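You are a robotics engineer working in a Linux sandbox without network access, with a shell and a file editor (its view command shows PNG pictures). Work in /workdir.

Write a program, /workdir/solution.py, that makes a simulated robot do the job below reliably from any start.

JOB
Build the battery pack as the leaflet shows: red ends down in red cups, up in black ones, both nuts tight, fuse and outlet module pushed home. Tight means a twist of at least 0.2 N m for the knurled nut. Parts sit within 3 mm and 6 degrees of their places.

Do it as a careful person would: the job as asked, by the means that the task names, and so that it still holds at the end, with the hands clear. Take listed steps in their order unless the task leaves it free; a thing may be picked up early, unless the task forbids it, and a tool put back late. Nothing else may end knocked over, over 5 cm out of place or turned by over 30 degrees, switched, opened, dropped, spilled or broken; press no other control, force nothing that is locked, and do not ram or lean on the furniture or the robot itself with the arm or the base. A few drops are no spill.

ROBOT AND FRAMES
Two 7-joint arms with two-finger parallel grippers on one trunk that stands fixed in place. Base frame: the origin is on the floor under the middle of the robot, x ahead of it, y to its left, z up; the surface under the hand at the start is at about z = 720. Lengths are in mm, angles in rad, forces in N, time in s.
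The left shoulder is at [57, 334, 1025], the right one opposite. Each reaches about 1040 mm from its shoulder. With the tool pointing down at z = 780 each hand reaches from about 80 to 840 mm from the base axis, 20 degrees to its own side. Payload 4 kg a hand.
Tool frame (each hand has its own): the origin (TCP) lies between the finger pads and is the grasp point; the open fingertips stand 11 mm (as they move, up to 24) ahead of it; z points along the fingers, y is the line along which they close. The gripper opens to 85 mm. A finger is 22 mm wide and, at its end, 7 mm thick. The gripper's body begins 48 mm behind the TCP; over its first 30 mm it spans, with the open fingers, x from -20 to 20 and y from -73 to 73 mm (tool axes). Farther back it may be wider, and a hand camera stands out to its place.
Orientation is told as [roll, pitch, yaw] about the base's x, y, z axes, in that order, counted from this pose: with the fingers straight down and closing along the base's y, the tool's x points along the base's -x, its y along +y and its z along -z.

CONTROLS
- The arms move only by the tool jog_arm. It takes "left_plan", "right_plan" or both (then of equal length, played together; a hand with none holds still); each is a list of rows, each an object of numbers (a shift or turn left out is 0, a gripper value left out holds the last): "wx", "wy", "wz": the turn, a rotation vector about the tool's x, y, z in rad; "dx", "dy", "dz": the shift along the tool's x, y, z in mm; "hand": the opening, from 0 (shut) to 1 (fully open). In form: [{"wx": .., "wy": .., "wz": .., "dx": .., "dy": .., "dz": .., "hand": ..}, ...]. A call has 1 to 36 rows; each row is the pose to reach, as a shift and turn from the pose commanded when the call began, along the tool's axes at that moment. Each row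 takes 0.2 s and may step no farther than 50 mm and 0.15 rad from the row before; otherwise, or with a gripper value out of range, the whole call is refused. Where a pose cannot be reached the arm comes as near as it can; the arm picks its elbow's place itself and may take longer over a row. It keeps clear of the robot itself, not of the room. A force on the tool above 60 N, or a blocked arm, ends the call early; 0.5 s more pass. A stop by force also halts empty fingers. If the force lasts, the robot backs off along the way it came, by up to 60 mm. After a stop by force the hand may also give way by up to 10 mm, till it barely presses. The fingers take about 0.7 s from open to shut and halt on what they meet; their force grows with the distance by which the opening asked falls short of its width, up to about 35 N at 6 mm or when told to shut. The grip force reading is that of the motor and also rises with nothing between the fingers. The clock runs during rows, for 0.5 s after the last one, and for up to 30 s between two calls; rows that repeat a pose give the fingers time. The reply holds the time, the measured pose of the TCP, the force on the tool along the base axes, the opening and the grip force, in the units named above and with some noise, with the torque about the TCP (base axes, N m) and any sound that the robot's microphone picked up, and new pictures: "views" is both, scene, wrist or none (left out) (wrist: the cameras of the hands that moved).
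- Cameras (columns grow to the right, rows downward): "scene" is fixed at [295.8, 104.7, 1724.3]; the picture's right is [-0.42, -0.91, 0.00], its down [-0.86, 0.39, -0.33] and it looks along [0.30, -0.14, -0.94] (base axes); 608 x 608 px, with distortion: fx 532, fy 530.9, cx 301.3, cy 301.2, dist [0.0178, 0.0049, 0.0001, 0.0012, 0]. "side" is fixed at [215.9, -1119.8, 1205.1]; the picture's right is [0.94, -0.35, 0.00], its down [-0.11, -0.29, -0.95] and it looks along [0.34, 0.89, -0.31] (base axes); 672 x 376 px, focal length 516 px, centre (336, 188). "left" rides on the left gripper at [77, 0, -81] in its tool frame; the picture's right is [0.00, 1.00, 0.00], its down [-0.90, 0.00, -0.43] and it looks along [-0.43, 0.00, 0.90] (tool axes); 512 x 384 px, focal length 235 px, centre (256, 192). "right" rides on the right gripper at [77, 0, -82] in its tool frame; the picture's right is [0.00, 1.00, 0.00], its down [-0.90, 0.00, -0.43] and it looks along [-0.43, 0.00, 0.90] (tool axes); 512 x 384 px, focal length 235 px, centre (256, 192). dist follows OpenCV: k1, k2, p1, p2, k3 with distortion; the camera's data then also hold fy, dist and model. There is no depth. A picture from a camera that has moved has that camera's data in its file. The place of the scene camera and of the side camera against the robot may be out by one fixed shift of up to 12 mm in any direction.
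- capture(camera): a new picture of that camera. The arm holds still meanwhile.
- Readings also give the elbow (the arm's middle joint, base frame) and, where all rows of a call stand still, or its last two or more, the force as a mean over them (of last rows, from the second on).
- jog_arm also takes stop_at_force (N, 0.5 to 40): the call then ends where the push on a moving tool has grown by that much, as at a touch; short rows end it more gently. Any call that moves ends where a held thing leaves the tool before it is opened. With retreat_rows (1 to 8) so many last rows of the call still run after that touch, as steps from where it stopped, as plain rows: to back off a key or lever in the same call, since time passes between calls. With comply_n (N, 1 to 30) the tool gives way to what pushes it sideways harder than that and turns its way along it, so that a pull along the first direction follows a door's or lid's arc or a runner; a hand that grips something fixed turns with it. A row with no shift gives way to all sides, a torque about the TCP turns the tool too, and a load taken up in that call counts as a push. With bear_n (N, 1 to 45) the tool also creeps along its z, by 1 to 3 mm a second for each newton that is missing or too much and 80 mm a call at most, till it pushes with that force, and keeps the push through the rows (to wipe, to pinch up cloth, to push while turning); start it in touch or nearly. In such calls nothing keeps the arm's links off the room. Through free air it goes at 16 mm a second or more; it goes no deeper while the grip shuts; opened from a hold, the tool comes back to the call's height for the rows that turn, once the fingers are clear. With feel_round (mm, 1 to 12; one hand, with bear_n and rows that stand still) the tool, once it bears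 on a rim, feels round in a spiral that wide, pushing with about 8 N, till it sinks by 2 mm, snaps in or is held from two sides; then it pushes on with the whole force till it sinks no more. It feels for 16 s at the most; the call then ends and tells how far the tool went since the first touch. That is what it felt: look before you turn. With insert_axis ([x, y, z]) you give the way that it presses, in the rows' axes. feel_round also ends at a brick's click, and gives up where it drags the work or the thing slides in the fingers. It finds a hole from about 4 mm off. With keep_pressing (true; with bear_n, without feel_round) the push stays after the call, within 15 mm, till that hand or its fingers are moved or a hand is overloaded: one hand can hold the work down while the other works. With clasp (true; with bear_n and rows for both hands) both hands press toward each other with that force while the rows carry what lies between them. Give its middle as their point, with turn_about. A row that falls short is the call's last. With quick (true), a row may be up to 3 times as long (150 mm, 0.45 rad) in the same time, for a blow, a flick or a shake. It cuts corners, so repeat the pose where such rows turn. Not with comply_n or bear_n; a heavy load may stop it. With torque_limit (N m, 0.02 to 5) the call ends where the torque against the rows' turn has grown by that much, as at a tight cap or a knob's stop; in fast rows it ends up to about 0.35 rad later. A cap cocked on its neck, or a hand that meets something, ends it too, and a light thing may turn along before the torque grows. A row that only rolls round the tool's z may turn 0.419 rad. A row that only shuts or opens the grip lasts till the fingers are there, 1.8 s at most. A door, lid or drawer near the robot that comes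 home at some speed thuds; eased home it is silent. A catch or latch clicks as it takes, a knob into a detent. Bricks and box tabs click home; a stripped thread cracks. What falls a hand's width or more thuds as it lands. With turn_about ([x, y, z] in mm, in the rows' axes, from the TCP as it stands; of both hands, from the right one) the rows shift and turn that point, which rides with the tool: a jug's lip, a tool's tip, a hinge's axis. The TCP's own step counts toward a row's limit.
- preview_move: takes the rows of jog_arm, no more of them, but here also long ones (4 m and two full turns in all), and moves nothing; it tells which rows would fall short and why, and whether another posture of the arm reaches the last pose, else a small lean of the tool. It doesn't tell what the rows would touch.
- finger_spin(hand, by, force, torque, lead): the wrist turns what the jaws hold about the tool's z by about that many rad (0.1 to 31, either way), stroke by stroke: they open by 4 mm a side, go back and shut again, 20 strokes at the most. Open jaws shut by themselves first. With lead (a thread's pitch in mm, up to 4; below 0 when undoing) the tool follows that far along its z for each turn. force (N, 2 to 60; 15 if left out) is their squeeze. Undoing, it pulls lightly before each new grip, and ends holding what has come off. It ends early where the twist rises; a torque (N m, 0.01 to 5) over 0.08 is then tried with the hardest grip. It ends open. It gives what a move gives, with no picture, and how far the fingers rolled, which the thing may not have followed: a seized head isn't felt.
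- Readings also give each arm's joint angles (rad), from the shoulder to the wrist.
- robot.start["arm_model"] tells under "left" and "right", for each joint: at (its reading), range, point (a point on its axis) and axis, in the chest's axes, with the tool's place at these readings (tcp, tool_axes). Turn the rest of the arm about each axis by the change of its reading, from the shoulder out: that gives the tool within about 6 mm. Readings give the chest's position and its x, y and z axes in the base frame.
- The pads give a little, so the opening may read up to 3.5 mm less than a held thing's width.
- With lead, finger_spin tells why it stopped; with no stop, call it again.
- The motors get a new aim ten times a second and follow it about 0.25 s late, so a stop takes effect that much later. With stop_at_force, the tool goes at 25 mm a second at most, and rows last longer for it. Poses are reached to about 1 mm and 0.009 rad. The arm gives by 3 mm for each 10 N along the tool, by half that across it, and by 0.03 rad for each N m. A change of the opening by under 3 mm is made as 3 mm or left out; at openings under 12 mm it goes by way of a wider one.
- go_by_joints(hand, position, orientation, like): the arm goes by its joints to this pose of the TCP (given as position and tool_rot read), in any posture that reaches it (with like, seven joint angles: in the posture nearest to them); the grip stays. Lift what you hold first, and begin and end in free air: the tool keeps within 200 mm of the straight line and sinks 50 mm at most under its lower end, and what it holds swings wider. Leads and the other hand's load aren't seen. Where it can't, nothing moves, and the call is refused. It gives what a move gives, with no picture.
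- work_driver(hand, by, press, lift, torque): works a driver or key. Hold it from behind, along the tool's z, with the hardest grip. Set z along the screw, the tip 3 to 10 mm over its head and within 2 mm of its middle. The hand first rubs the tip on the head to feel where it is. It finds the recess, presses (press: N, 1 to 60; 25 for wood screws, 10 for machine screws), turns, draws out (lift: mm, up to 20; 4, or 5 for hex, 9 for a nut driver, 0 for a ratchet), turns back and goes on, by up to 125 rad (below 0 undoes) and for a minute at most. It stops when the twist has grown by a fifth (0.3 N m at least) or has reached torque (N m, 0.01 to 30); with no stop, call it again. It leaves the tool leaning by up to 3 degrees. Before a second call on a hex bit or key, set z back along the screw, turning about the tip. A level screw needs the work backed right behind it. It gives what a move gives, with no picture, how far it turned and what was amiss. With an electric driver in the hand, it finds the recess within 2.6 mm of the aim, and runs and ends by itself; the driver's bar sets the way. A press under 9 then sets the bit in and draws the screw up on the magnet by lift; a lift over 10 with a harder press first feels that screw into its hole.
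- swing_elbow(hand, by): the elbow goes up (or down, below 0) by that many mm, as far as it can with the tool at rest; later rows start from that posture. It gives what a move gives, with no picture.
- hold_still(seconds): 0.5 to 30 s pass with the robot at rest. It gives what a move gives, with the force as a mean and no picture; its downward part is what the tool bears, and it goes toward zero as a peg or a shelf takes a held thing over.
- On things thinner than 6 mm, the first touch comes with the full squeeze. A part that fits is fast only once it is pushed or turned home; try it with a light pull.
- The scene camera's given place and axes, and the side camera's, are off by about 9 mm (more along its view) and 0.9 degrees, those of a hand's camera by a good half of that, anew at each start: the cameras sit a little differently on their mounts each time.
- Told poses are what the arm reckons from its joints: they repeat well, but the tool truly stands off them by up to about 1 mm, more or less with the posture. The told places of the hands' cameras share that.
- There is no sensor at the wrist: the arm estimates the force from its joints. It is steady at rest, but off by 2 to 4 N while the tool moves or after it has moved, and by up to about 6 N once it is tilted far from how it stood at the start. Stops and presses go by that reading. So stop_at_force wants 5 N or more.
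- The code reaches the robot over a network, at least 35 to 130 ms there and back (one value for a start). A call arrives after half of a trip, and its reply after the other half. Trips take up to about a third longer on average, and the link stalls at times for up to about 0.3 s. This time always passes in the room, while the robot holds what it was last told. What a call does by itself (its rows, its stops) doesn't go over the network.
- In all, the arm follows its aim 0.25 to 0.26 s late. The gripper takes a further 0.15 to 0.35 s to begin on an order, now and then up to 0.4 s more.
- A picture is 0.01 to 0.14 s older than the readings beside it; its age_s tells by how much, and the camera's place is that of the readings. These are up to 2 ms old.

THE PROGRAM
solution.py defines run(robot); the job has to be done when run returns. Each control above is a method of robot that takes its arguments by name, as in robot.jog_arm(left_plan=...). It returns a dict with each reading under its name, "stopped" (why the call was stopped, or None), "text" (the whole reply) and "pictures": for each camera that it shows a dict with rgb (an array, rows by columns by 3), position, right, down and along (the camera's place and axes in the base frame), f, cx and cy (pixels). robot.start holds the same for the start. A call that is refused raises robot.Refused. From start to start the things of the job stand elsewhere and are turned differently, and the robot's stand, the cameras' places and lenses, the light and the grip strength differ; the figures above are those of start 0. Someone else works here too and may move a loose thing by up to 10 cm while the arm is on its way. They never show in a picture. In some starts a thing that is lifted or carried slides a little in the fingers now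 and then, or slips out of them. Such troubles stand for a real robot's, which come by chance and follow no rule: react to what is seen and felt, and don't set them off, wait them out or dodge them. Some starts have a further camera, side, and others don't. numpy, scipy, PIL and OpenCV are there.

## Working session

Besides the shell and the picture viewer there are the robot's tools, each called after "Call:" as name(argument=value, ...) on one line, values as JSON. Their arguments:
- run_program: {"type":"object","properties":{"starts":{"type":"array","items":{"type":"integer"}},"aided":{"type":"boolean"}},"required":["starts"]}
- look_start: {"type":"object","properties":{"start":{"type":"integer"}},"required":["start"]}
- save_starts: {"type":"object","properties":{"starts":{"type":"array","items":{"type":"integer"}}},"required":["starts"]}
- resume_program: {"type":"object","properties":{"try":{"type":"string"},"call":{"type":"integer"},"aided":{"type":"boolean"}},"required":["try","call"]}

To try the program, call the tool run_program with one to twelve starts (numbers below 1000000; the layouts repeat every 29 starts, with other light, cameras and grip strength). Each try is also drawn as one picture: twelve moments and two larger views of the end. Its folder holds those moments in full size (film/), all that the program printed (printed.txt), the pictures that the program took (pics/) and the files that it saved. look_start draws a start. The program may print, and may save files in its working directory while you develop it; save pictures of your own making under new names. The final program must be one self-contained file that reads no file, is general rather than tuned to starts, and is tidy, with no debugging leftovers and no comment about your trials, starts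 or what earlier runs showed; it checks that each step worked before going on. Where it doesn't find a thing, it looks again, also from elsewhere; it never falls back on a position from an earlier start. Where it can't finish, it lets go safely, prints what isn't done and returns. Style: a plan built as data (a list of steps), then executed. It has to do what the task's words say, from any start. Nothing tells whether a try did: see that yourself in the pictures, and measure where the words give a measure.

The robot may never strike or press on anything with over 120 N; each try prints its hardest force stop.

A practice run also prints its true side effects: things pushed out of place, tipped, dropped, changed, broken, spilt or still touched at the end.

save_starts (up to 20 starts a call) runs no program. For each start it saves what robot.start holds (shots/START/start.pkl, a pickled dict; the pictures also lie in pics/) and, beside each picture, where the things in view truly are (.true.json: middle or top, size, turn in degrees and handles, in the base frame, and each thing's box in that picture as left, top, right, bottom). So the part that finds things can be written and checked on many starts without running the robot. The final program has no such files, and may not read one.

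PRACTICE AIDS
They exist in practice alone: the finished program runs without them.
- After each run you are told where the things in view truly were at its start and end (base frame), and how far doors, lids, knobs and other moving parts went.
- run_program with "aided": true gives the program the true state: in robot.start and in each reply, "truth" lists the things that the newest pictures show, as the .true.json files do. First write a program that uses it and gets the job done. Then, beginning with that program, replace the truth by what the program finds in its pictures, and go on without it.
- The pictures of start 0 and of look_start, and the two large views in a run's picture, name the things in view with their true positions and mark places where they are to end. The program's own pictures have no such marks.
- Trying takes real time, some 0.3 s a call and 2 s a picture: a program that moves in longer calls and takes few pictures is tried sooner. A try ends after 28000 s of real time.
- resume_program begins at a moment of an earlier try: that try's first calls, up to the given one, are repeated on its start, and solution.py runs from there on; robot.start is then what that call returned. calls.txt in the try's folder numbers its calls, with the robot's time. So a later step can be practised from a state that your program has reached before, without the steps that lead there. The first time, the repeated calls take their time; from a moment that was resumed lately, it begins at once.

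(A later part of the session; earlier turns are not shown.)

View /workdir/v/end026.jpg

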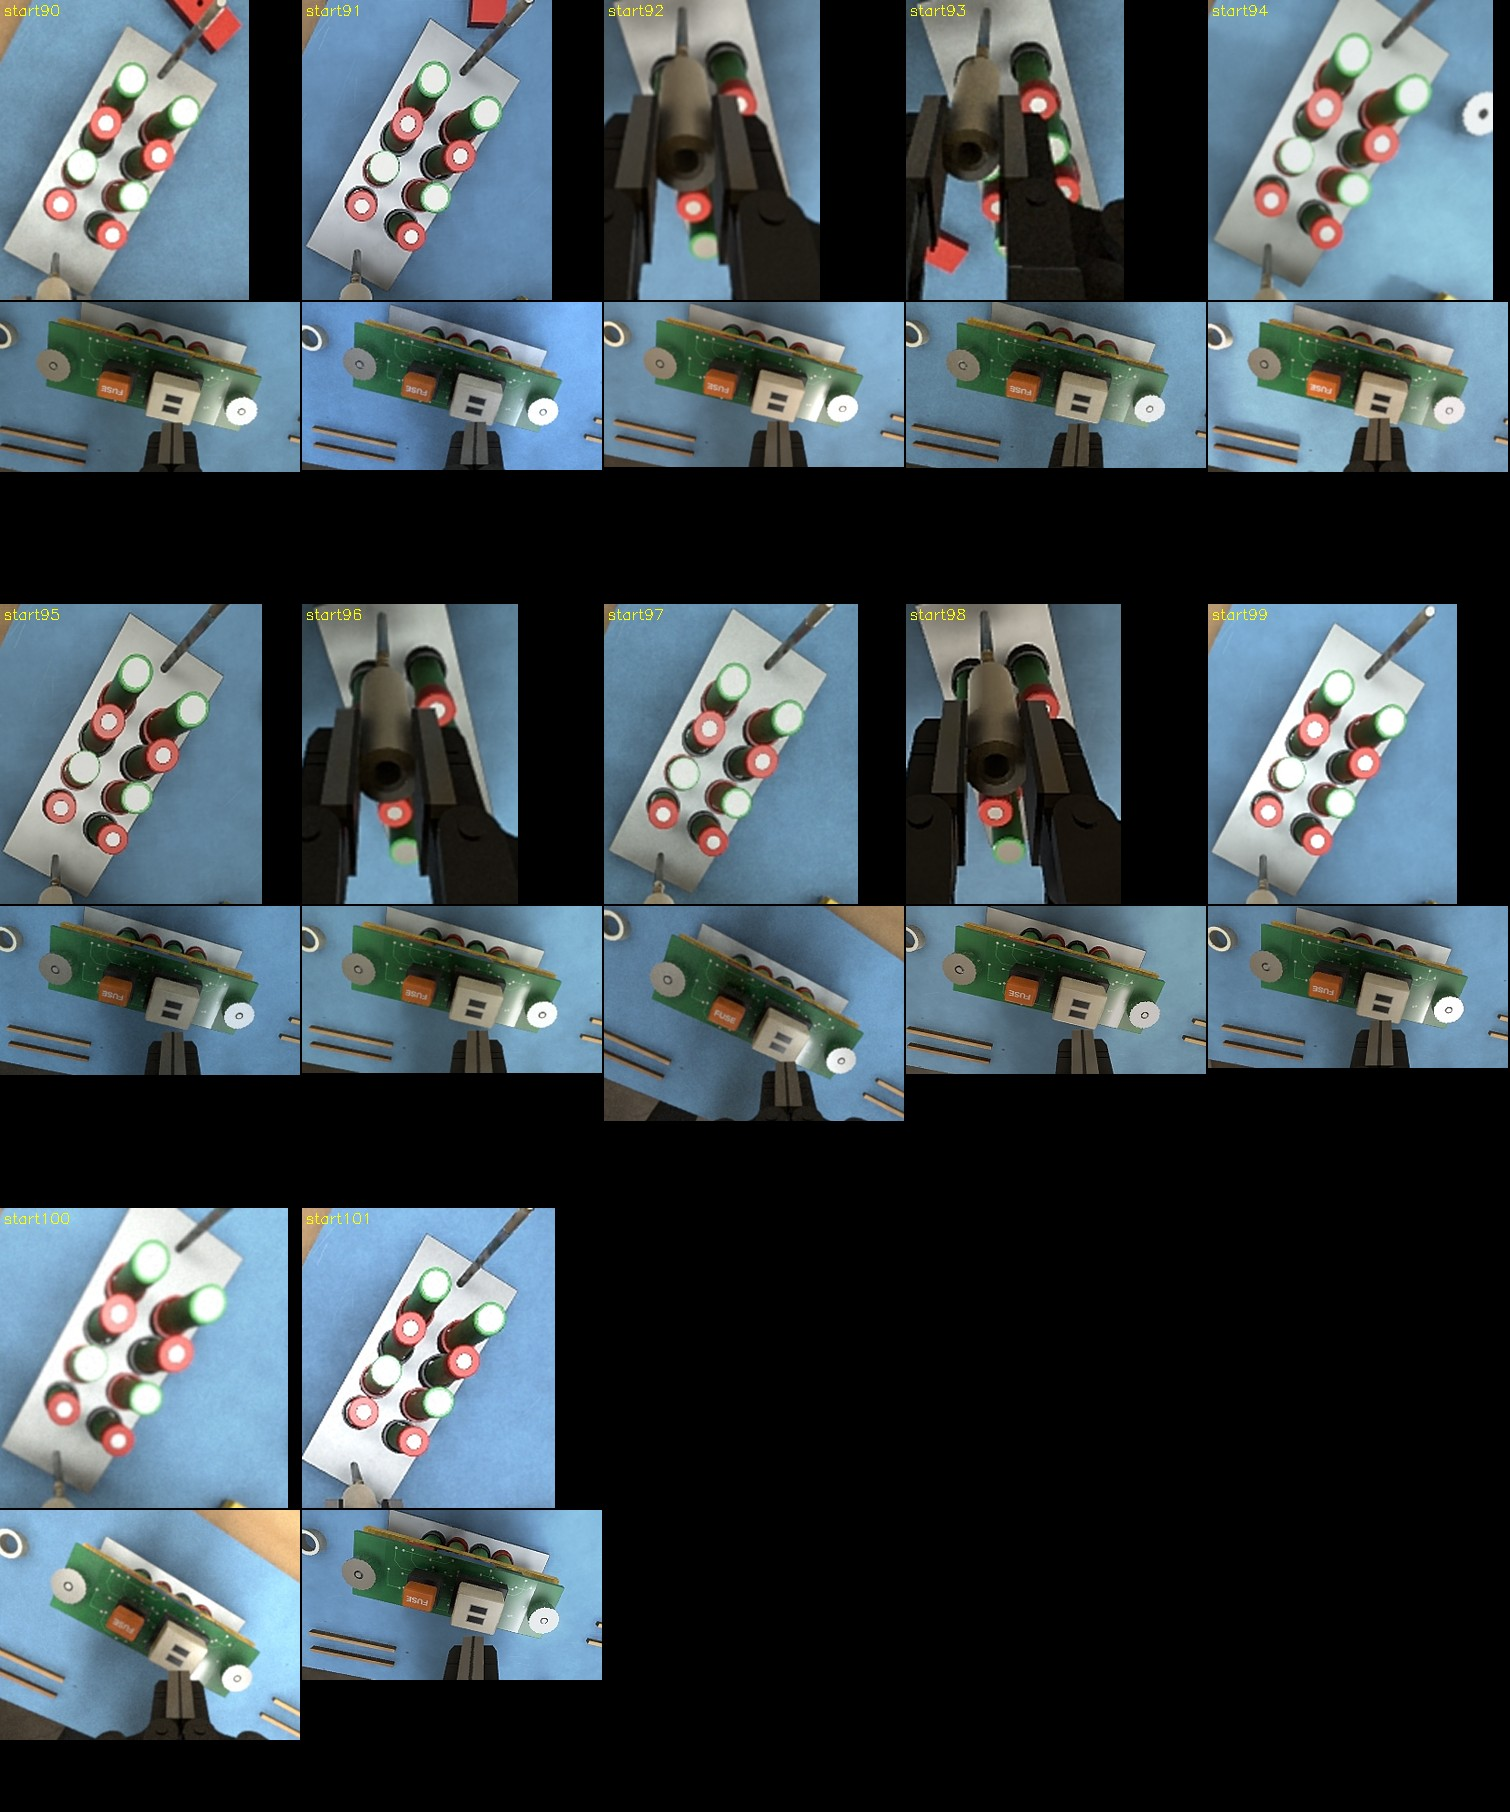

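```bash
cd /workdir; sed -n '443,520p' runs/026_start97/log.txt | cut -c1-175; echo; awk '/STEP nut 1/,/STEP nut 2/' runs/026_start94/log.txt | grep finger_spin | cut -c1-150 | sed -n '1,3p;16,18p'; awk '/STEP nut 1/,/STEP nut 2/' runs/024_start83/log.txt | grep "finger_spin\|MOVE" | cut -c1-140 | awk 'NR<4||NR%3==0'
```

```text
STEP nut 1 t504 call 340
 MOVE fetch left cost 2.9 [ 606.4 -118.3  759.9] z [ 0.03 -0.06 -1.  ] y [-0.87 -0.5  -0.  ] 26.0 0.6s
   #342 t509.0 jog_arm {'quick': True} L [ 605.2 -118.2  785.8] r12 e[-1.1 -0.  -0.9]/0.08 F[-1.3  2.4  0.1] o46.0 q7 0.4 E[ 366   94 1191] R [ 451.1 -471.2  977.7] r12 e[ 1.4
   v97 follow nut merit 0.55 moved [ 0.41 -0.15  0.  ] 0.83 err [ 0.01  0.01 -0.1 ]
   #344 t510.9 jog_arm {'stop_at_force': 10} L [ 606.3 -118.   759.1] r4 e[-0.5  0.4 -0.7]/0.17 F[-0.4  2.2  0.6] o46.0
   #345 t512.7 jog_arm  L [ 606.3 -118.1  759.3] r1 e[-0.5  0.3 -0.5]/0.17 F[-0.4  2.4  0.5] o26.0
 MOVE deliver left cost 1.1 [718.1  39.5 854.9] z [ 0.06 -0.03 -1.  ] y [-0.5  -0.87  0.  ] None 0.0s
   #347 t515.5 jog_arm {'quick': True} L [718.4  39.8 877.9] r9 e[0.3 0.3 0.1]/0.30 F[-2.7  1.   0.8] o26.0 q7 0.1 E[ 414  178 1194]
   v98 load nut merit 0.44 off [ 0.   -0.    0.03  0.1 ] far 0.47 [-1.17 -0.03  1.46  0.71]
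   v98 follow base merit 0.56 moved [ 0.76 -0.73  0.  ] 0.03 err [ 0.2  -0.02 -1.31]
   #349 t517.6 jog_arm {'stop_at_force': 10} L [718.3  38.8 865. ] r4 e[-0.5 -0.  -0.6]/0.23 F[-1.3  1.3  0.4] o26.0
   v99 load nut merit 0.43 off [0.05 0.04 0.04 0.07] 
   v99 follow base merit 0.58 moved [-0.3   0.03  0.  ] 0.02 err [ 0.18 -0.01 -1.21]
   miss 0.31 [-0.25 -0.14 11.28  0.13  0.03 -0.19]
   #351 t520.6 jog_arm {'stop_at_force': 7.0} L [718.9  38.6 854.5] r9 e[ 0.6 -0.2  6.4]/0.06 F[-1.2  2.1  1.2] o26.0
      > touch
   sink h 0.8 drift [ 0.6 -0.2]
   #352 t521.7 jog_arm  L [718.8  38.6 854.4] r1 e[-0.1  0.  -0.1]/0.06 F[-1.4  2.2  0.6] o40.1
   #353 t522.9 jog_arm  L [718.3  38.9 896.2] r3 e[-0.6  0.3 -0.3]/0.06 F[-0.7  0.9 -0.6] o40.1
   v100 follow base merit 0.56 moved [-0.21  0.09  0.  ] 0.02 err [ 0.15 -0.01 -0.96]
   v100 bears nut True share 1.00 [0.72 0.61] [720.  38. 835.]
   #356 t525.4 jog_arm {'quick': True} L [719.5  37.8 878. ] r3 e[ 0.  -0.5  1.1]/0.36 F[ 0.4  1.5 -1.3] o36.9 q7 0.4 E[ 425  173 1164]
   v101 follow base merit 0.51 moved [0.16 0.08 0.  ] 0.10 err [ 0.09 -0.04 -1.26]
   #358 t526.9 jog_arm  L [719.4  37.7 865.7] r3 e[-0.2 -0.6  0.1]/0.17 F[-1.7  2.3  0.7] o36.9
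   v102 follow base merit 0.53 moved [-0.02 -0.06  0.  ] 0.06 err [ 0.09 -0.04 -1.68]
   GAUGE 6.50 base [720.16 -39.98 732.    -0.     0.     0.15]
   #360 t528.6 jog_arm {'stop_at_force': 10} L [720.3  38.4 850.8] r4 e[ 0.7  0.1 -0.3]/0.25 F[-0.8  1.4  1.5] o36.9
   #361 t531.2 jog_arm  L [719.6  38.1 850.6] r10 e[-0.  -0.  -0.5]/0.18 F[-1.   1.6 -0.8] o36.9
   #362 t540.0 finger_spin {'hand': 'left', 'by': 2.65, 'force': 15, 'torque': 0.33, 'lead': 1.0} L [720.4  38.  850.1]  F[-2.2  2.3  0.4] o38.8 q7 1.7 E[ 432  177 1148]
      >  {'fingers rolled': 2.653, 'strokes': 2} 
   #363 t544.3 jog_arm  L [719.8  38.1 851.9] r19 e[ 0.2 -0.   1.2]/0.35 F[-2.5  1.9  0.9] o38.8
   #364 t553.1 finger_spin {'hand': 'left', 'by': 2.65, 'force': 15, 'torque': 0.33, 'lead': 1.0} L [719.8  38.2 850.2]  F[-1.6  0.8  1.8] o38.8 q7 1.7 E[ 432  178 1149]
      >  {'fingers rolled': 2.653, 'strokes': 2} 
   #365 t557.5 jog_arm  L [719.9  38.4 850.7] r19 e[0.3 0.3 0.4]/0.25 F[-0.3  1.7  0.5] o38.8
   #366 t566.5 finger_spin {'hand': 'left', 'by': 2.65, 'force': 15, 'torque': 0.33, 'lead': 1.0} L [719.6  38.2 849.9]  F[-1.2 -0.2  1. ] o38.8 q7 1.7 E[ 431  179 1153]
      >  {'fingers rolled': 2.653, 'strokes': 2} 
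   #367 t570.9 jog_arm  L [719.7  38.3 850.4] r19 e[0.1 0.2 0.5]/0.38 F[-2.9  2.3  0. ] o38.8
   #368 t579.7 finger_spin {'hand': 'left', 'by': 2.65, 'force': 15, 'torque': 0.33, 'lead': 1.0} L [719.6  38.3 850. ]  F[-1.2  1.4 -0.3] o38.4 q7 1.7 E[ 430  180 1157]
      >  {'fingers rolled': 2.653, 'strokes': 2} 
   #369 t584.1 jog_arm  L [720.1  38.5 849.7] r19 e[0.5 0.4 0.2]/0.26 F[-3.4  1.2 -0.1] o38.4
   #370 t592.8 finger_spin {'hand': 'left', 'by': 2.65, 'force': 15, 'torque': 0.33, 'lead': 1.0} L [719.5  38.1 849. ]  F[-1.8  3.6 -1.3] o38.4 q7 1.7 E[ 432  179 1151]
      >  {'fingers rolled': 2.653, 'strokes': 2} 
   #371 t597.2 jog_arm  L [720.2  38.1 849.1] r19 e[ 0.6 -0.   0.1]/0.15 F[-1.3  2.1  1. ] o38.4
   #372 t605.9 finger_spin {'hand': 'left', 'by': 2.65, 'force': 15, 'torque': 0.33, 'lead': 1.0} L [720.   38.3 849.1]  F[-2.5  2.2  0.7] o38.0 q7 1.7 E[ 432  180 1151]
      >  {'fingers rolled': 2.653, 'strokes': 2} 
   #373 t610.3 jog_arm  L [720.1  38.1 848.7] r19 e[ 0.5 -0.   0.1]/0.16 F[-2.2  1.1 -0.3] o38.0
   #374 t619.0 finger_spin {'hand': 'left', 'by': 2.65, 'force': 15, 'torque': 0.33, 'lead': 1.0} L [719.7  38.  848.7]  F[-2.  -0.1  0.4] o38.0 q7 1.7 E[ 431  181 1157]
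      >  {'fingers rolled': 2.653, 'strokes': 2} 
   #375 t623.6 jog_arm  L [719.7  38.7 848.1] r20 e[ 0.1  0.6 -0.1]/0.41 F[-1.8  0.4  0.1] o38.0
   #376 t632.9 finger_spin {'hand': 'left', 'by': 2.65, 'force': 15, 'torque': 0.33, 'lead': 1.0} L [720.   37.7 847.6]  F[-2.3  2.2  0.6] o38.0 q7 1.7 E[ 433  177 1145]
      >  {'fingers rolled': 2.653, 'strokes': 2} 
   #377 t637.2 jog_arm  L [719.3  37.9 847.6] r19 e[-0.3 -0.2 -0.2]/0.49 F[-2.   1.1  0.8] o38.0
   #378 t646.1 finger_spin {'hand': 'left', 'by': 2.65, 'force': 15, 'torque': 0.33, 'lead': 1.0} L [719.4  38.9 847.7]  F[-0.8  1.9 -1.1] o38.0 q7 1.7 E[ 431  182 1157]
      >  {'fingers rolled': 2.653, 'strokes': 2} 
   #379 t650.4 jog_arm  L [719.6  38.1 847.1] r19 e[-0.  -0.  -0.2]/0.43 F[-2.8  2.9  0. ] o38.0
   #380 t659.6 finger_spin {'hand': 'left', 'by': 2.65, 'force': 15, 'torque': 0.33, 'lead': 1.0} L [719.   38.5 847.1]  F[-1.2  1.   0.5] o38.0 q7 1.7 E[ 431  181 1156]
      >  {'fingers rolled': 2.653, 'strokes': 2} 
   #381 t664.0 jog_arm  L [719.9  38.  847.7] r19 e[ 0.3 -0.1  0.8]/0.26 F[-1.5  2.1 -1. ] o38.4
   #382 t673.1 finger_spin {'hand': 'left', 'by': 2.65, 'force': 15, 'torque': 0.33, 'lead': 1.0} L [718.8  37.9 847. ]  F[-1.   1.8 -0.3] o38.4 q7 1.7 E[ 430  180 1157]
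      >  {'fingers rolled': 2.653, 'strokes': 2} 
   #383 t677.5 jog_arm  L [720.4  38.5 846.5] r19 e[ 0.8  0.4 -0. ]/0.27 F[-1.4  1.3 -0.8] o38.4
   #384 t686.6 finger_spin {'hand': 'left', 'by': 2.65, 'force': 15, 'torque': 0.33, 'lead': 1.0} L [717.8  37.7 846.7]  F[-1.8  3.1 -0.8] o38.4 q7 1.7 E[ 431  179 1153]
      >  {'fingers rolled': 2.653, 'strokes': 2} 
   #385 t691.2 jog_arm  L [719.5  38.1 846.1] r20 e[-0.1 -0.   0. ]/0.15 F[-2.3  3.7  0.5] o38.4
   #386 t699.9 finger_spin {'hand': 'left', 'by': 2.65, 'force': 15, 'torque': 0.33, 'lead': 1.0} L [719.1  38.2 845.8]  F[-0.7 -0.1 -0.8] o38.4 q7 1.7 E[ 431  183 1159]
      >  {'fingers rolled': 2.653, 'strokes': 2} 
   #387 t704.5 jog_arm  L [720.3  38.1 846.5] r20 e[ 0.7 -0.   0.8]/0.33 F[-1.7  1.5  1.1] o38.4
   #388 t713.5 finger_spin {'hand': 'left', 'by': 2.65, 'force': 15, 'torque': 0.33, 'lead': 1.0} L [718.2  37.4 846.3]  F[-1.6  1.4  1.2] o38.4 q7 1.7 E[ 431  179 1154]
      >  {'fingers rolled': 2.653, 'strokes': 2} 
   #389 t717.9 jog_arm  L [719.5  37.4 845.8] r19 e[-0.1 -0.7  0.2]/0.59 F[-1.   0.7  1.4] o38.4
   #390 t732.7 finger_spin {'hand': 'left', 'by': 2.65, 'force': 15, 'torque': 0.33, 'lead': 1.0} L [715.4  38.8 845.1]  F[-1.1  2.6  0.4] o38.0 q7 0.6 E[ 429  178 1158]
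      > the twist at the wrist rose to the torque asked for {'fingers rolled': 1.222, 'strokes': 3} 
   #391 t733.7 jog_arm  L [715.6  38.8 858.7] r2 e[ 0.2  0.  -0.4]/0.00 F[ 0.1  3.3 -2.7] o38.0
   v103 follow base merit 0.39 moved [-3.84  1.35  0.  ] 2.59 err [ 0.    0.01 -0.28]
   GAUGE 0.25 base [716.32 -38.63 732.    -0.     0.     2.74]
   #393 t734.9 jog_arm  L [715.4  39.  885.9] r1 e[-0.1  0.2 -1. ]/0.20 F[ 0.   2.9 -1.1] o38.0
   v104 follow base merit 0.51 moved [-0.75  0.7   0.  ] 0.05 err [ 0.1  -0.03 -1.18]
   v104 bears nut True share 1.00 [0.57 0.46] [712.  40. 830.]

   #469 t691.5 finger_spin {'hand': 'left', 'by': 2.64, 'force': 15, 'torque': 0.33, 'lead': 1.0} L [720.   37.3 852.3]  F[ 1.  -2.3  2. ] o38.7 q7 1.
   #471 t704.7 finger_spin {'hand': 'left', 'by': 2.64, 'force': 15, 'torque': 0.33, 'lead': 1.0} L [720.3  37.8 851.2]  F[ 1.9 -1.6  1.4] o38.7 q7 1.
   #473 t718.3 finger_spin {'hand': 'left', 'by': 2.64, 'force': 15, 'torque': 0.33, 'lead': 1.0} L [720.1  37.8 851.7]  F[ 1.4 -1.8  3.9] o38.7 q7 1.
   #499 t905.7 finger_spin {'hand': 'left', 'by': 2.64, 'force': 15, 'torque': 0.33, 'lead': 1.0} L [719.6  39.5 846.8]  F[ 2.8 -0.3  1.2] o38.7 q7 1.
   #501 t921.7 finger_spin {'hand': 'left', 'by': 2.64, 'force': 15, 'torque': 0.33, 'lead': 1.0} L [719.8  39.9 847. ]  F[ 1.2 -1.1  2.1] o38.7 q7 1.
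   #503 t940.1 finger_spin {'hand': 'left', 'by': 2.64, 'force': 15, 'torque': 0.33, 'lead': 1.0} L [719.3  38.1 846.3]  F[ 2.2 -1.4  1.6] o38.4 q7 -0
 MOVE fetch right cost 3.2 [ 549.2 -121.9  759.8] z [ 0.09  0.05 -0.99] y [ 0.5  -0.87  0.  ] 26.0 0.4s
 MOVE deliver right cost 2.3 [718.5 -12.6 856.1] z [ 0.09  0.05 -0.99] y [ 0.49 -0.87  0.  ] None 0.0s
   #396 t602.1 finger_spin {'hand': 'right', 'by': 1.01, 'force': 15, 'torque': 0.33, 'lead': 1.0} R [719.3 -12.7 852.7]  F[ 0.  -0.7  1.3] 
   #402 t629.5 finger_spin {'hand': 'right', 'by': 1.01, 'force': 15, 'torque': 0.33, 'lead': 1.0} R [720.1 -12.3 852.4]  F[0.4 0.6 0.3] o38
   #408 t655.9 finger_spin {'hand': 'right', 'by': 1.01, 'force': 15, 'torque': 0.33, 'lead': 1.0} R [720.2 -12.7 852.8]  F[-0.1  2.2  1.2] 
   #414 t683.6 finger_spin {'hand': 'right', 'by': 1.01, 'force': 15, 'torque': 0.33, 'lead': 1.0} R [718.2 -12.3 852.3]  F[0.8 0.4 1.1] o38
   #420 t710.9 finger_spin {'hand': 'right', 'by': 1.01, 'force': 15, 'torque': 0.33, 'lead': 1.0} R [718.6 -12.9 851.2]  F[1.1 0.6 0.6] o38
   #426 t738.1 finger_spin {'hand': 'right', 'by': 1.01, 'force': 15, 'torque': 0.33, 'lead': 1.0} R [718.5 -12.6 850.8]  F[ 0.3  0.5 -0.1] 
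   #432 t765.0 finger_spin {'hand': 'right', 'by': 1.01, 'force': 15, 'torque': 0.33, 'lead': 1.0} R [719.2 -12.4 850.5]  F[0.1 0.6 0.4] o38
   #438 t792.5 finger_spin {'hand': 'right', 'by': 1.01, 'force': 15, 'torque': 0.33, 'lead': 1.0} R [718.9 -12.4 850.2]  F[ 0.  -0.2  0.5] 
   #444 t819.6 finger_spin {'hand': 'right', 'by': 1.01, 'force': 15, 'torque': 0.33, 'lead': 1.0} R [719.3 -11.2 848.4]  F[0.6 0.8 1.5] o37
   #450 t846.3 finger_spin {'hand': 'right', 'by': 1.01, 'force': 15, 'torque': 0.33, 'lead': 1.0} R [720.8 -11.8 849.6]  F[-0.5 -0.6  1.6] 
   #456 t874.4 finger_spin {'hand': 'right', 'by': 1.01, 'force': 15, 'torque': 0.33, 'lead': 1.0} R [718.6 -11.4 848.7]  F[ 0.9 -0.9  1.7] 
   #462 t902.5 finger_spin {'hand': 'right', 'by': 1.01, 'force': 15, 'torque': 0.33, 'lead': 1.0} R [720.4 -11.3 847.3]  F[1.4 0.9 0.4] o37
   #468 t936.5 finger_spin {'hand': 'right', 'by': 1.01, 'force': 15, 'torque': 0.33, 'lead': 1.0} R [720.5 -12.9 848. ]  F[0.5 1.  1.2] o37
```

```bash
cd /workdir; diff -r src dev/bak/src_0040 && echo same; cat dev/build.py; python dev/build.py; wc -l solution.py; python -m py_compile solution.py && echo ok; grep -n "open(\|pickle\|np.save\|imwrite\|truth\|probe\|json" solution.py
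```

```text
same
import sys,glob,pickle,os,base64,zlib
src=''.join(open(f).read() for f in sorted(glob.glob('/workdir/src/*.py')))
def items(f):
    out=[]
    with open(f,'rb') as h:
        while True:
            try: out.append(pickle.load(h))
            except EOFError: return out
if __name__=='__main__':
    if len(sys.argv)>1:
        pf='/workdir/dev/prints.pkl'
        pr=pickle.load(open(pf,'rb')) if os.path.exists(pf) else {}
        for d in glob.glob('/workdir/shots/*/start.pkl'):
            n=int(d.split('/')[-2])
            if n not in pr.values(): st=pickle.load(open(d,'rb')); pr[tuple(map(float,st['left_position']))+tuple(map(float,st['right_position']))]=n
        pickle.dump(pr,open(pf,'wb'))
        src+=open('/workdir/dev/probe.py').read()+'PRINTS = %r\n'%pr
        if sys.argv[1]!='-': src+=open('/workdir/dev/'+sys.argv[1]).read()
        if len(sys.argv)>2:
            run,n=sys.argv[2],int(sys.argv[3]); st=[s for s in items(f'/workdir/runs/{run}/states.pkl') if s and s['n']==n][-1]
            src+='RESUME = %r\n'%base64.b64encode(zlib.compress(pickle.dumps((items(f'/workdir/runs/{run}/start.pkl')[0],st))))
    open('/workdir/solution.py','w').write(src); compile(src,'solution.py','exec')
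2419 solution.py
ok
311:        self.probes = np.random.default_rng(0).permutation(len(self.skin))[:64]
869:                         for rows in (shape.skin[shape.probes, :3] - shape.middle, shape.skin[shape.probes, 3:]))
872:        inner = self.at(skin - 1.5 * outward, shape.skin_colour[shape.probes]) * upper
```

```bash
cd /workdir; wc -l src/*; cat src/90_plan.py
```

```text
   258 src/10_geometry.py
   189 src/20_shapes.py
   316 src/30_vision.py
   170 src/35_search.py
   348 src/40_scene.py
    64 src/45_relief.py
   299 src/50_arms.py
   299 src/60_routes.py
   440 src/70_work.py
    36 src/90_plan.py
  2419 total


# ---------------------------------------------------------------------------
# The plan, in the leaflet's order. A step has its part, the thing and the pose
# in which that has its seat, the way down from first touch to seat, how it is
# put in, how it is made fast afterwards, and how far the hand may lean.
# ---------------------------------------------------------------------------

Step = namedtuple("Step", "name shape host offset entry insert secure most_lean", defaults=(Builder.slide_home, None, 90))

PLAN = [
    *(Step(f"cell {i + 1}, red end up", CELL, BASE, shift(x, y, 9.7), 12.8)
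      for i, (x, y, colour) in enumerate(CUPS) if colour == "black"),
    *(Step(f"cell {i + 1}, red end down", CELL, BASE, shift(x, y, 74.7) @ UPSIDE_DOWN, 12.8)
      for i, (x, y, colour) in enumerate(CUPS) if colour == "red"),
    *(Step(f"sleeve {i + 1}", SLEEVE, BASE, shift(0, y, 9.7), ROD_TOP - 9.7) for i, y in enumerate(RODS)),
    Step("holder", HOLDER, BASE, shift(0, 0, 64.7), ROD_TOP - 64.7),
    Step("red link", RED_LINK, HOLDER, shift(0, 40.5, 10), 14),
    Step("black link", BLACK_LINK, HOLDER, shift(0, -40.5, 10), 14),
    Step("blue link", BLUE_LINK, HOLDER, shift(0, 0, 10), 14),
    Step("board", BOARD, BASE, shift(0, 0, 84.7), ROD_TOP - 84.7),
    *(Step(f"nut {i + 1}", NUT, BASE, shift(0, y, BOARD_TOP + THREAD), ROD_TOP - BOARD_TOP - THREAD,
           Builder.set_on_thread, Builder.tighten, most_lean=7)
      for i, y in enumerate(RODS)),
    Step("fuse", FUSE, BOARD, pose(FUSE_SOCKET), 16.2, Builder.plug_in, Builder.press_home),
    Step("outlet module", OUTLET, BOARD, pose(OUTLET_SOCKET), 9.2, Builder.plug_in, Builder.press_home),
]


def run(robot):
    builder = Builder(robot)
    for index, step in enumerate(PLAN):
        if not builder.carry_out(step):
            print("Not done:", "; ".join(step.name for step in PLAN[index:]))
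            break
    builder.stand_clear()
```

```bash
cd /workdir; grep -n -i "trial\|start [0-9]\|debug\|TODO\|earlier run\|run 0\|seed" solution.py; echo ---; grep -n "print(" solution.py; echo ---; sed -n 1,40p solution.py; python -m pyflakes solution.py 2>/dev/null | head
```

```text
653:        """How much the picture speaks for the edges at the pixels (samples by trials)."""
784:def climb(thing, traces, trials):
786:    thing.pose = trials[sum(trace.weight * trace.rate(trials) for trace in traces).argmax()] @ thing.pose
836:    def lookup(self, seeds, offsets, colours):
837:        """Mean agreement with the colours at some offsets from each of the seed points."""
838:        return np.concatenate([self.at(some[:, None] + offsets, colours).mean(1) for some in batches(seeds, 5000)])
878:        rng, seeds = np.random.default_rng(0), np.flatnonzero(self.values[shape.main_colour] > 0.35 * 255)
879:        if not len(seeds):
886:        middles = self.points(rng.choice(seeds, TUMBLES)) - anchors
893:            trials = middles + shifts, Rotation.from_rotvec(turns / shape.radius).as_matrix() @ axes
894:            new = self.rate(shape, *trials)
896:            middles[better], axes[better], scores[better] = trials[0][better], trials[1][better], new[better]
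959:        trials = motions(np.eye(4), *spans, [0], [0], [0])
960:        scores = sum(trace.rate(trace.view.tool @ trials @ inv(trace.view.tool)) for trace in traces[:2])
961:        mount.pose = inv(trials[scores.argmax()]) @ mount.pose
1207:        trials = motions(frame, near, near, [0], [0], [0], swing)
1208:        scores = sum(len(trace.rows) * trace.rate(trials) for trace in seen)
1211:                thing.pose = trials[scores.argmax()] @ thing.pose
1259:        slides, trials, slid = grid(*spans) / [8, 1, 12, 1, 12, 1], motions(frame, *spans), []
1260:        ratings = sum(trace.rate(trials) for trace in traces(Thing(load.shape, gripped))) * (1 - 0.1 * norm(slides, axis=1))
1264:            score, place = settle(trials[i] @ gripped, SLID)
---
2369:                print(f"{step.name}: {trouble}")
2417:            print("Not done:", "; ".join(step.name for step in PLAN[index:]))
---
import contextlib
import functools
import itertools
import re
from collections import namedtuple

import cv2
import numpy as np
from scipy import ndimage
from scipy.spatial.transform import Rotation

# ---------------------------------------------------------------------------
# Geometry. Poses are 4 x 4 matrices; lengths are in mm.
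# ---------------------------------------------------------------------------

X, Y, Z = np.eye(3)
norm = np.linalg.norm
inv = np.linalg.inv


def unit(v):
    return np.asarray(v, float) / (norm(v, axis=-1, keepdims=True) + 1e-12)


def pose(position=(0, 0, 0), axes=None):
    T = np.eye(4)
    T[:3, 3] = position
    if axes is not None:
        T[:3, :3] = axes
    return T


def shift(x=0.0, y=0.0, z=0.0):
    return pose((x, y, z))


def twist(v):
    """The pose with shift v[:3] and rotation vector v[3:]."""
    return pose(v[:3], cv2.Rodrigues(np.array(v[3:], float))[0])
```

```bash
cd /workdir; cat src/70_work.py
```

```text
# ---------------------------------------------------------------------------
# The work: looking, fetching, passing, seating, and checking each of them.
# ---------------------------------------------------------------------------

# Stations of a hand camera: x and distance from the middle of the point that it looks at, heading and tilt.
# The second sweep is made only where the first one leaves something unfound; after trouble they are staggered.
SWEEPS = (
    ((620, 330, 180, 0), (660, 110, 225, -5), (740, 110, -25, 25), (760, 340, 0, 25), (570, 250, 0, 20), (690, 190, -90, 0)),
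    ((700, 480, -90, 0), (620, 80, -90, 0), (850, 140, -20, 35), (830, 420, 15, 35), (590, 470, 30, 15), (560, 100, -30, 10)),
)
STATION_ORDER = ((0, 1), (1, 0), (2, 3), (3, 2), (4, 5), (5, 4))
STAGGERS = (0, 35, -35)
SHOWINGS = ((-35, 25), (30, 0))
UNSEEN_TABLE = [box(680, 0, 420, 1400, TABLE_HEIGHT, 850), box(980, 0, 160, 1400, TABLE_HEIGHT, 1020)]
TOUCH, PUSH = 7.0, 22.0
GIVE = 0.8
SEEN = 0.25
SEATED, PLUGGED, PLUG_GRIP, MOST_DRIFT = 4.0, 5.5, 11.5, 4.5
THREAD, PITCH, STROKE, TWIST, TIGHT = 5.5, 1.0, 3.2, 0.33, 0.26
NUT_GRIP, NUT_OPENING = 3.5, 38
MOST_MOVES, MOST_TROUBLES, MOST_CHECKS, MOST_SPINS = 60, 15, 3, 80
AIMS = (0.5, 0.5, 0.6, 0.8, np.inf)


class Builder:
    """Carries out the steps of the plan."""

    def __init__(self, robot):
        self.body, self.scene = Body(robot), Scene()
        self.fitted, self.done, self.troubles, self.failures = {}, set(), 0, []
        self.stale, self.doubtful = True, False

    def relief(self, *but):
        return Relief(self.scene.solids(*but) or UNSEEN_TABLE)

    def seat(self, step):
        return self.scene.one(step.host).pose @ step.offset

    # -- Looking --

    def sweep(self, stations):
        """Views of the whole mat from both hands."""
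        middle, views = (self.scene.mat.middle[1] if self.scene.mat else -50) + STAGGERS[self.troubles % 3], []
        for pair in STATION_ORDER:
            goals = {}
            for arm, station in zip(self.body.arms, pair):
                x, y, heading, tilt = stations[station]
                point = np.array([x, middle + arm.side * y, TABLE_HEIGHT + MAT_THICKNESS])
                goals[arm] = arm.looking_at(point, 330, facing(arm.side * heading, tilt)), FULL_OPENING
            self.body.travel(goals, self.relief())
            for arm in self.body.arms:
                views.append(self.body.look(arm))
                views[-1].cover_hand(arm.load.solids if arm.load else ())
        return views

    def take_stock(self):
        views, held = [], [arm.load for arm in self.body.arms if arm.load]
        for stations in SWEEPS:
            views += self.sweep(stations)
            self.scene.take_in(views, held)
            if not self.scene.missing(PARTS, held):
                break
        if not self.scene.pack:
            raise Trouble("the base was not found")
        self.stale = False

    def glance(self, arm, things):
        """One picture, which sets right the poses of the hand, its load and some things."""
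        view, hiding = self.body.look(arm), []
        view.error.pose = np.eye(4) if things else arm.error
        if arm.load:
            (score, arm.load.pose), (slid_score, _) = self.scene.fit_load([view], arm.load)
            if slid_score > score + 0.12 + 0.1 * arm.checks or score < SEEN and not arm.checks:
                raise Trouble(f"the {arm.load.shape.name} may have slid in the fingers")
            hiding = moved(view.hand, arm.load.solids)
        if things:
            if self.scene.follow(view, things, hiding) < SEEN:
                self.stale = True
                raise Trouble(f"the {things[0].shape.name} is not where it was")
            arm.error = view.error.pose
        return view

    def examine(self, arm):
        """Shows a load to the other hand's camera in two attitudes, to learn how it lies in the fingers."""
        other, load, shots = self.body.other(arm), arm.load, []
        arm.error = other.error = np.eye(4)
        point, attitude = np.array([620, arm.side * 20, 950]), facing(arm.side * 75, 72)
        eye = point - apply(attitude, other.told_mount[:3, 3] + (170 + load.shape.radius / 2) * (Z - X / 8))
        for heading, lean in SHOWINGS:
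            shown = pose(point) @ turn(X, -arm.side * lean) @ facing(arm.side * heading, 0) @ pose(-load.middle)
            self.body.travel({arm: (shown, None), other: (pose(eye) @ attitude, FULL_OPENING)}, self.relief())
            shots.append((arm.told, self.body.look(other)))
        for told, view in shots:
            view.tool = arm.told @ inv(told) @ view.tool
        (score, place), slid = self.scene.fit_load([self.body.look(arm)] + [view for _, view in shots], load)
        if slid[0] > score + 0.04:
            score, place = slid
        load.pose = load.gripped = place
        arm.checks += 1
        if score < SEEN or arm.checks > MOST_CHECKS:
            self.shed(arm)

    # -- Handling --

    def take_hold(self, arm, thing, place, width):
        """Shuts a hand on a part that is at a place."""
        self.body.grip(arm, 0)
        if not width - 5 < arm.opening < width + 2.5:
            self.body.grip(arm, max(width, arm.opening) + 8)
            raise Trouble(f"the fingers did not shut on the {thing.shape.name}")
        thing.pose = thing.gripped = squared(thing.shape, inv(arm.tool) @ place, width)
        arm.load, arm.width, arm.checks = thing, width, 0

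    def let_go(self, arm, place):
        """Opens a hand as far as there is room, leaves its part at a place, and rises."""
        thing, arm.load = arm.load, None
        self.body.grip(arm, arm.width + self.relief().slack(arm.tool, arm.width, 14))
        thing.pose, thing.askew = place, False
        self.scene.things.append(thing)
        self.body.rise(arm, 6, 20, 42)
        return thing

    def sink(self, arm, level, force=TOUCH):
        """Goes straight down till the hand pushes with a force, or would at a level. Returns its height over that."""
        depths, whole = [0.0], arm.target[2, 3] - level + force * GIVE
        while depths[-1] < whole:
            depths.append(min(depths[-1] + (5 if 6 < depths[-1] < whole - 22 and force == TOUCH else 2), whole))
        self.body.play({arm: [shift(z=-depth) @ arm.target for depth in depths[1:] or depths]}, stop_at_force=force)
        height = arm.tool[2, 3] - level
        if gap(arm.aim, arm.told)[0] > 3:
            self.body.play({arm: [shift(z=-1) @ arm.tool]})
        return height

    def shed(self, arm):
        """Puts down a load on a free spot by touch, however it lies in the fingers."""
        shape, attitude = arm.load.shape, aligning(arm.target[:3, 2], -Z) @ pose(axes=arm.target[:3, :3])
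        lowest = pose(free_spots(self.body, self.scene, shape)[0] + fingertip(arm.opening) * Z) @ attitude
        self.body.travel({arm: (arm.within_reach(shift(z=2 * shape.radius) @ lowest), None)}, self.relief())
        self.sink(arm, lowest[2, 3])
        arm.load, self.stale = None, True
        self.body.grip(arm, min(arm.opening + 14, FULL_OPENING))

    def creep(self, arm, path):
        """Goes through row poses as far as nothing is in the way. Returns whether the hand got within 2 mm of the end."""
        reply = self.body.play({arm: [arm.within_reach(tool) for tool in path]}, stop_at_force=10)
        return not reply["stopped"] or arm.tool[2, 3] < path[-1][2, 3] + 2

    def approach(self, move, opening):
        """Looks at a move's thing from just over it. Returns the way down to it, or None if it lies otherwise than thought."""
        arm, thing, planned = move.arm, move.thing, move.thing.pose
        rise = self.relief().excess(move.tool[None], arm.bulk(opening), 12)[0] + 18
        self.body.travel({arm: (shift(z=rise) @ move.tool, opening)}, self.relief())
        view = self.glance(arm, [thing])
        if not self.troubles and next(self.scene.gone(view), None):
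            raise Trouble("something has been moved")
        if self.scene.turn_round(view, thing):
            return None
        if thing.shape.fold == ROUND:
            thing.pose = pose(thing.pose[:3, 3]) @ aligning(planned[:3, 2], thing.pose[:3, 2]) @ pose(axes=planned[:3, :3])
        tool = thing.pose @ inv(planned) @ move.tool
        return stretch(arm.target, shift(z=rise - 6) @ tool, 10) + [shift(z=z) @ tool for z in (*np.arange(rise - 14, 6, -8), 3, 0)]

    def fetch(self, move, step):
        arm, thing = move.arm, move.thing
        path = self.approach(move, min(move.width + self.relief(thing).slack(move.tool, move.width, 20), FULL_OPENING))
        if path:
            if not self.creep(arm, path):
                raise Trouble(f"the fingers met something on the way to the {thing.shape.name}")
            self.take_hold(arm, thing, thing.pose, move.width)
            self.scene.things.remove(thing)

    def push(self, move, step):
        arm, path = move.arm, self.approach(move, 40)
        if path:
            self.body.grip(arm, 0)
            self.stale = True
            self.failures.append((arm, move.tool))
            if self.creep(arm, path):
                self.body.glide(arm, move.taking @ arm.target, 3, stop_at_force=14)
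                self.body.glide(arm, pose(-2 * unit(move.taking[:3, 3])) @ arm.target)
            self.body.rise(arm, 6, 20, 42)

    def hand_over(self, move, step):
        giver, taker, planned = move.arm, self.body.other(move.arm), move.arm.load.pose
        opening, taker.error = min(move.width + 16, FULL_OPENING), np.eye(4)
        self.body.travel({giver: (move.tool, None), taker: (move.tool @ move.taking @ shift(z=-STANDOFF), opening)}, self.relief())
        self.glance(giver, [])
        offered, views = Thing(step.shape, giver.tool @ giver.load.pose), [self.body.look(taker)]
        goal = offered.pose @ inv(planned) @ move.taking
        self.body.glide(taker, goal @ shift(z=-24))
        try:
            if self.body.glide(taker, goal, 8, stop_at_force=10)["stopped"]:
                raise Trouble("the hands did not meet well")
            views.append(self.body.look(taker))
            fingers = Solids(moved(giver.tool, gripper(giver.opening)))
            traces = [Trace(view, offered, fingers) for view in views]
            adjust(traces, [Freedom([offered], pose(offered.middle), OFFERED)], [3, 2, 1.5])
            self.take_hold(taker, giver.load, offered.pose, move.width)
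        except Trouble:
            self.body.glide(taker, goal @ shift(z=-STANDOFF))
            raise
        giver.load = None
        self.body.grip(giver, min(giver.width + 12, FULL_OPENING))
        self.body.glide(giver, giver.target @ shift(z=-STANDOFF))

    def park(self, move, step):
        arm, planned = move.arm, move.arm.load.pose
        self.body.travel({arm: (shift(z=16) @ move.tool, None)}, self.relief())
        self.glance(arm, [])
        tool = move.tool @ planned @ inv(arm.load.pose)
        self.body.glide(arm, shift(z=6) @ tool)
        if self.sink(arm, tool[2, 3]) > SEATED:
            self.stale = True
            raise Trouble("something is in the way on the mat")
        self.glance(arm, [self.let_go(arm, move.tool @ planned)])

    def deliver(self, move, step):
        arm = move.arm
        twin = inv(self.seat(step)) @ move.tool @ arm.load.pose

        def over(height):
            return shift(z=height) @ self.seat(step) @ twin @ inv(arm.load.pose)

        def lower(path):
            if not self.creep(arm, path):
                self.stale = True
                raise Trouble(f"something is in the way of the {step.shape.name}")

        low, foot = step.entry + 3, apply(self.seat(step), step.shape.hull)[:, 2].min()
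        high = max(self.relief().excess(move.tool[None], arm.bulk(arm.opening), 16)[0] + 14, low + 8, CRUISE + 10 - foot)
        covering = step.shape in LARGE_PARTS
        self.body.travel({arm: (shift(-70 * covering) @ over(high), None)}, self.relief())
        self.glance(arm, self.scene.pack)
        lower(stretch(arm.target, over(high), 25) + stretch(over(high), over(low + 3), 5) + [over(low)])
        for near_enough in AIMS:
            self.glance(arm, [] if covering else self.scene.pack)
            arm.aim = arm.told
            if self.miss(arm, over(0)) < near_enough:
                break
            self.body.play({arm: stretch(arm.target, over(low + 3), 20) + [over(low + 1.5), over(low)]})
        step.insert(self, arm, step, over(0)[2, 3])
        self.adopt(self.let_go(arm, self.seat(step)), step)
        self.confirm(arm, step)

    @staticmethod
    def miss(arm, tool):
        """How far, sideways, the underside of the load is from where it would be at a tool pose."""
        hull = apply(arm.load.pose, arm.load.shape.hull)
        now, then = apply(arm.tool, hull), apply(tool, hull)
        return norm((now - then)[then[:, 2] < then[:, 2].min() + 1, :2], axis=1).max()

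    def in_seat(self, thing, step):
        """Whether a thing is in a step's seat, or farther down its thread than that."""
        seat = self.seat(step)
        place = shift(z=np.clip(apply(seat, thing.shape.middle)[2] - thing.middle[2], 0, THREAD)) @ thing.pose
        return any(np.less(gap(place, twin), (2.5, 7)).all() for twin in seat @ step.shape.twins)

    def adopt(self, thing, step):
        self.scene.join(thing, self.scene.one(step.host).seat @ step.offset)
        self.fitted[step.name] = thing

    def confirm(self, arm, step):
        """Looks whether a step's part is in its seat; if not, it counts as loose again."""
        if self.scene.bears_out(self.glance(arm, self.scene.pack), self.fitted[step.name], True) is False:
            self.scene.pack.remove(self.fitted.pop(step.name))
            raise Trouble(f"the {step.shape.name} is not seen in its place")

    # -- Ways to bring a part home; `level` is the height of the hand when the part is there --

    def bear_down(self, arm, level, enough):
        """Sinks again for as long as that gains, since the force reading can feign a touch as a move begins."""
        height, before = self.sink(arm, level), np.inf
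        while enough < height < before - 1:
            height, before = self.sink(arm, level), height
        return height

    def feel_round(self, arm, level):
        """Feels for the hole with a part that bears on a rim, and lowers it. Returns its height over its seat."""
        start = arm.tool
        self.body.play({arm: [arm.target]}, bear_n=8, feel_round=3, insert_axis=(-start[2, :3]).tolist())
        if norm((arm.tool - start)[:2, 3]) > MOST_DRIFT:
            raise Trouble(f"the {arm.load.shape.name} went off sideways")
        return self.sink(arm, level)

    def slide_home(self, arm, step, level):
        height = self.bear_down(arm, level, SEATED)
        if height > SEATED:
            height = self.feel_round(arm, level)
        if height > SEATED:
            raise Trouble(f"the {step.shape.name} does not go down")
        return height

    def set_on_thread(self, arm, step, level):
        if self.slide_home(arm, step, level) < -SEATED:
            arm.load.pose = arm.load.gripped = arm.load.pose @ about(NUT.middle, UPSIDE_DOWN)
            raise Trouble("the nut does not take the thread this way up")

    def plug_in(self, arm, step, level):
        def pushed(height):
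            return self.sink(arm, level, PUSH) if height < PLUG_GRIP else height

        self.body.heard = ""
        height = pushed(self.bear_down(arm, level, PLUG_GRIP))
        if "snap" not in self.body.heard and height > PLUGGED:
            height = pushed(self.feel_round(arm, level))
        if "snap" not in self.body.heard and not -1 < height < PLUGGED:
            raise Trouble(f"the {step.shape.name} does not go in")

    # -- Ways to make a part fast once it is in --

    def hover(self, step, height, opening):
        """Brings the hand that reaches it best over a step's part, pointing at a spot on that part's axis.

        Returns the arm, and its pose with the fingertips at that spot.
        """
        def pointing(attitude):
            tips = apply(self.fitted[step.name].pose, height * Z)
            return pose(tips, attitude[:3, :3]) @ shift(z=-fingertip(opening))

        options = []
        for arm, heading in itertools.product(self.body.arms, range(0, 360, 15)):
            tool = pointing(arm.within_reach(shift(z=3) @ pointing(facing(heading, 0))))
            cost = arm.strain(tool) + angle(tool[:3, 2], -Z) / 2 + 40 * abs(tool[2, 1]) + gap(arm.tool, tool)[0] / 1000
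            options.append((cost + self.relief().crowding(shift(z=3)[None] @ tool, opening)[0].clip(0, 9), arm, tool))
        _, arm, tool = min(options, key=lambda option: option[0])
        self.body.travel({arm: (shift(z=24) @ tool, opening)}, self.relief())
        self.glance(arm, self.scene.pack)
        self.body.play({arm: [arm.within_reach(shift(z=z) @ pointing(tool)) for z in (20, 16, 13)]})
        return arm, pointing(tool)

    def press_home(self, step):
        arm, tool = self.hover(step, step.shape.high[2], 0)
        self.sink(arm, tool[2, 3])
        height = self.sink(arm, tool[2, 3], PUSH + 8)
        self.body.rise(arm, 6, 20, 42)
        self.confirm(arm, step)
        if height > SEATED:
            raise Trouble(f"the {step.shape.name} stands proud")

    def gauge(self, arm, nut):
        """Looks how high on its rod a nut is, and returns its height over the board."""
        self.scene.sound(self.glance(arm, self.scene.pack), nut, BOARD_TOP + np.arange(-1, THREAD + 3, 0.25))
        return nut.seat[2, 3] - BOARD_TOP

    def spin(self, arm, tool, height):
        """Turns a nut down from a height till it stops; `tool` is where the hand is then. Returns why it stopped.

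        A hand that has to lean would rock the pack in long strokes. It makes short ones, in which its pads stay upright.
        """
        lean, turns = angle(tool[:3, 2], -Z), 0.0
        by, back = (STROKE / lean, STROKE / lean / 2) if lean > 1.2 else (31, 0)
        for _ in range(MOST_SPINS):
            start = shift(z=max(height - turns * PITCH, 0)) @ tool @ turn(Z, -np.degrees(back))
            self.body.play({arm: stretch(arm.target, start, 5, 8, arm.windings(start)[0])})
            reply = self.body.work(arm, "finger_spin", by=by, force=15, torque=TWIST, lead=PITCH)
            turns += reply["fingers rolled"] / (2 * np.pi)
            if reply["stopped"] or turns * PITCH > 2 * THREAD:
                break
        return reply["stopped"] or ""

    def tighten(self, step):
        nut = self.fitted[step.name]
        arm, tool = self.hover(step, NUT_GRIP, NUT_OPENING)
        height = np.clip(self.gauge(arm, nut), 0, THREAD)
        tool = shift(z=BOARD_TOP - nut.seat[2, 3]) @ tool
        self.body.play({arm: [shift(z=height + z) @ tool for z in (9, 5, 2, 0)]}, stop_at_force=10)
        why = self.spin(arm, tool, height)
        self.body.rise(arm, 5, 14)
        height = self.gauge(arm, nut)
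        self.body.rise(arm, 28)
        self.confirm(arm, step)
        slipping = re.search(r"at about ([\d.]+) N m", why)
        if height > 2.5 or not (float(slipping[1]) >= TIGHT if slipping else "torque" in why):
            raise Trouble("the nut is not tight")

    # -- One step --

    def advance(self, step):
        """Makes the next move toward the end of a step."""
        if self.doubtful and self.body.holder:
            self.examine(self.body.holder)
        self.doubtful = False
        if self.stale:
            self.take_stock()
        if step.name in self.fitted:
            if step.secure:
                step.secure(self, step)
            self.done.add(step.name)
            return
        things = [thing for thing in self.scene.loose if thing.shape is step.shape]
        for thing in things:
            if self.in_seat(thing, step):
                return self.adopt(thing, step)
        if not things and not self.body.holder:
            raise Trouble(f"no {step.shape.name} was found")
        move = Router(self.body, self.scene, step, self.seat(step), self.failures).next_move(things)
        if move is NO_MOVE:
            if self.body.holder:
                self.shed(self.body.holder)
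            raise Trouble(f"no way was found to fit the {step.shape.name}")
        try:
            getattr(self, move.kind)(move, step)
        except Trouble:
            self.failures.append((move.arm, move.taking if move.kind == "hand_over" else move.tool))
            if move.thing in self.scene.loose and self.troubles:
                self.scene.things.remove(move.thing)
            raise

    def recover(self):
        """After trouble the hands rise; a part that is still held is to be examined, else all is looked over anew."""
        for arm in self.body.arms:
            with contextlib.suppress(Trouble):
                if arm.tool[2, 3] < 930:
                    self.body.rise(arm, 8, 25, 50)
        self.doubtful, self.stale = True, self.stale or not self.body.holder

    def carry_out(self, step):
        """Returns whether the step got done."""
        self.troubles, self.failures = 0, []
        for _ in range(MOST_MOVES):
            try:
                self.advance(step)
            except Trouble as trouble:
                print(f"{step.name}: {trouble}")
                self.troubles += 1
                self.recover()
            if step.name in self.done or self.troubles == MOST_TROUBLES:
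                break
        return step.name in self.done

    def stand_clear(self):
        """Puts down what is still held, and takes the hands away from the work."""
        for arm in self.body.arms:
            with contextlib.suppress(Trouble):
                if arm.load:
                    self.shed(arm)
        with contextlib.suppress(Trouble):
            self.body.travel({arm: (arm.rest, None) for arm in self.body.arms}, self.relief())
```

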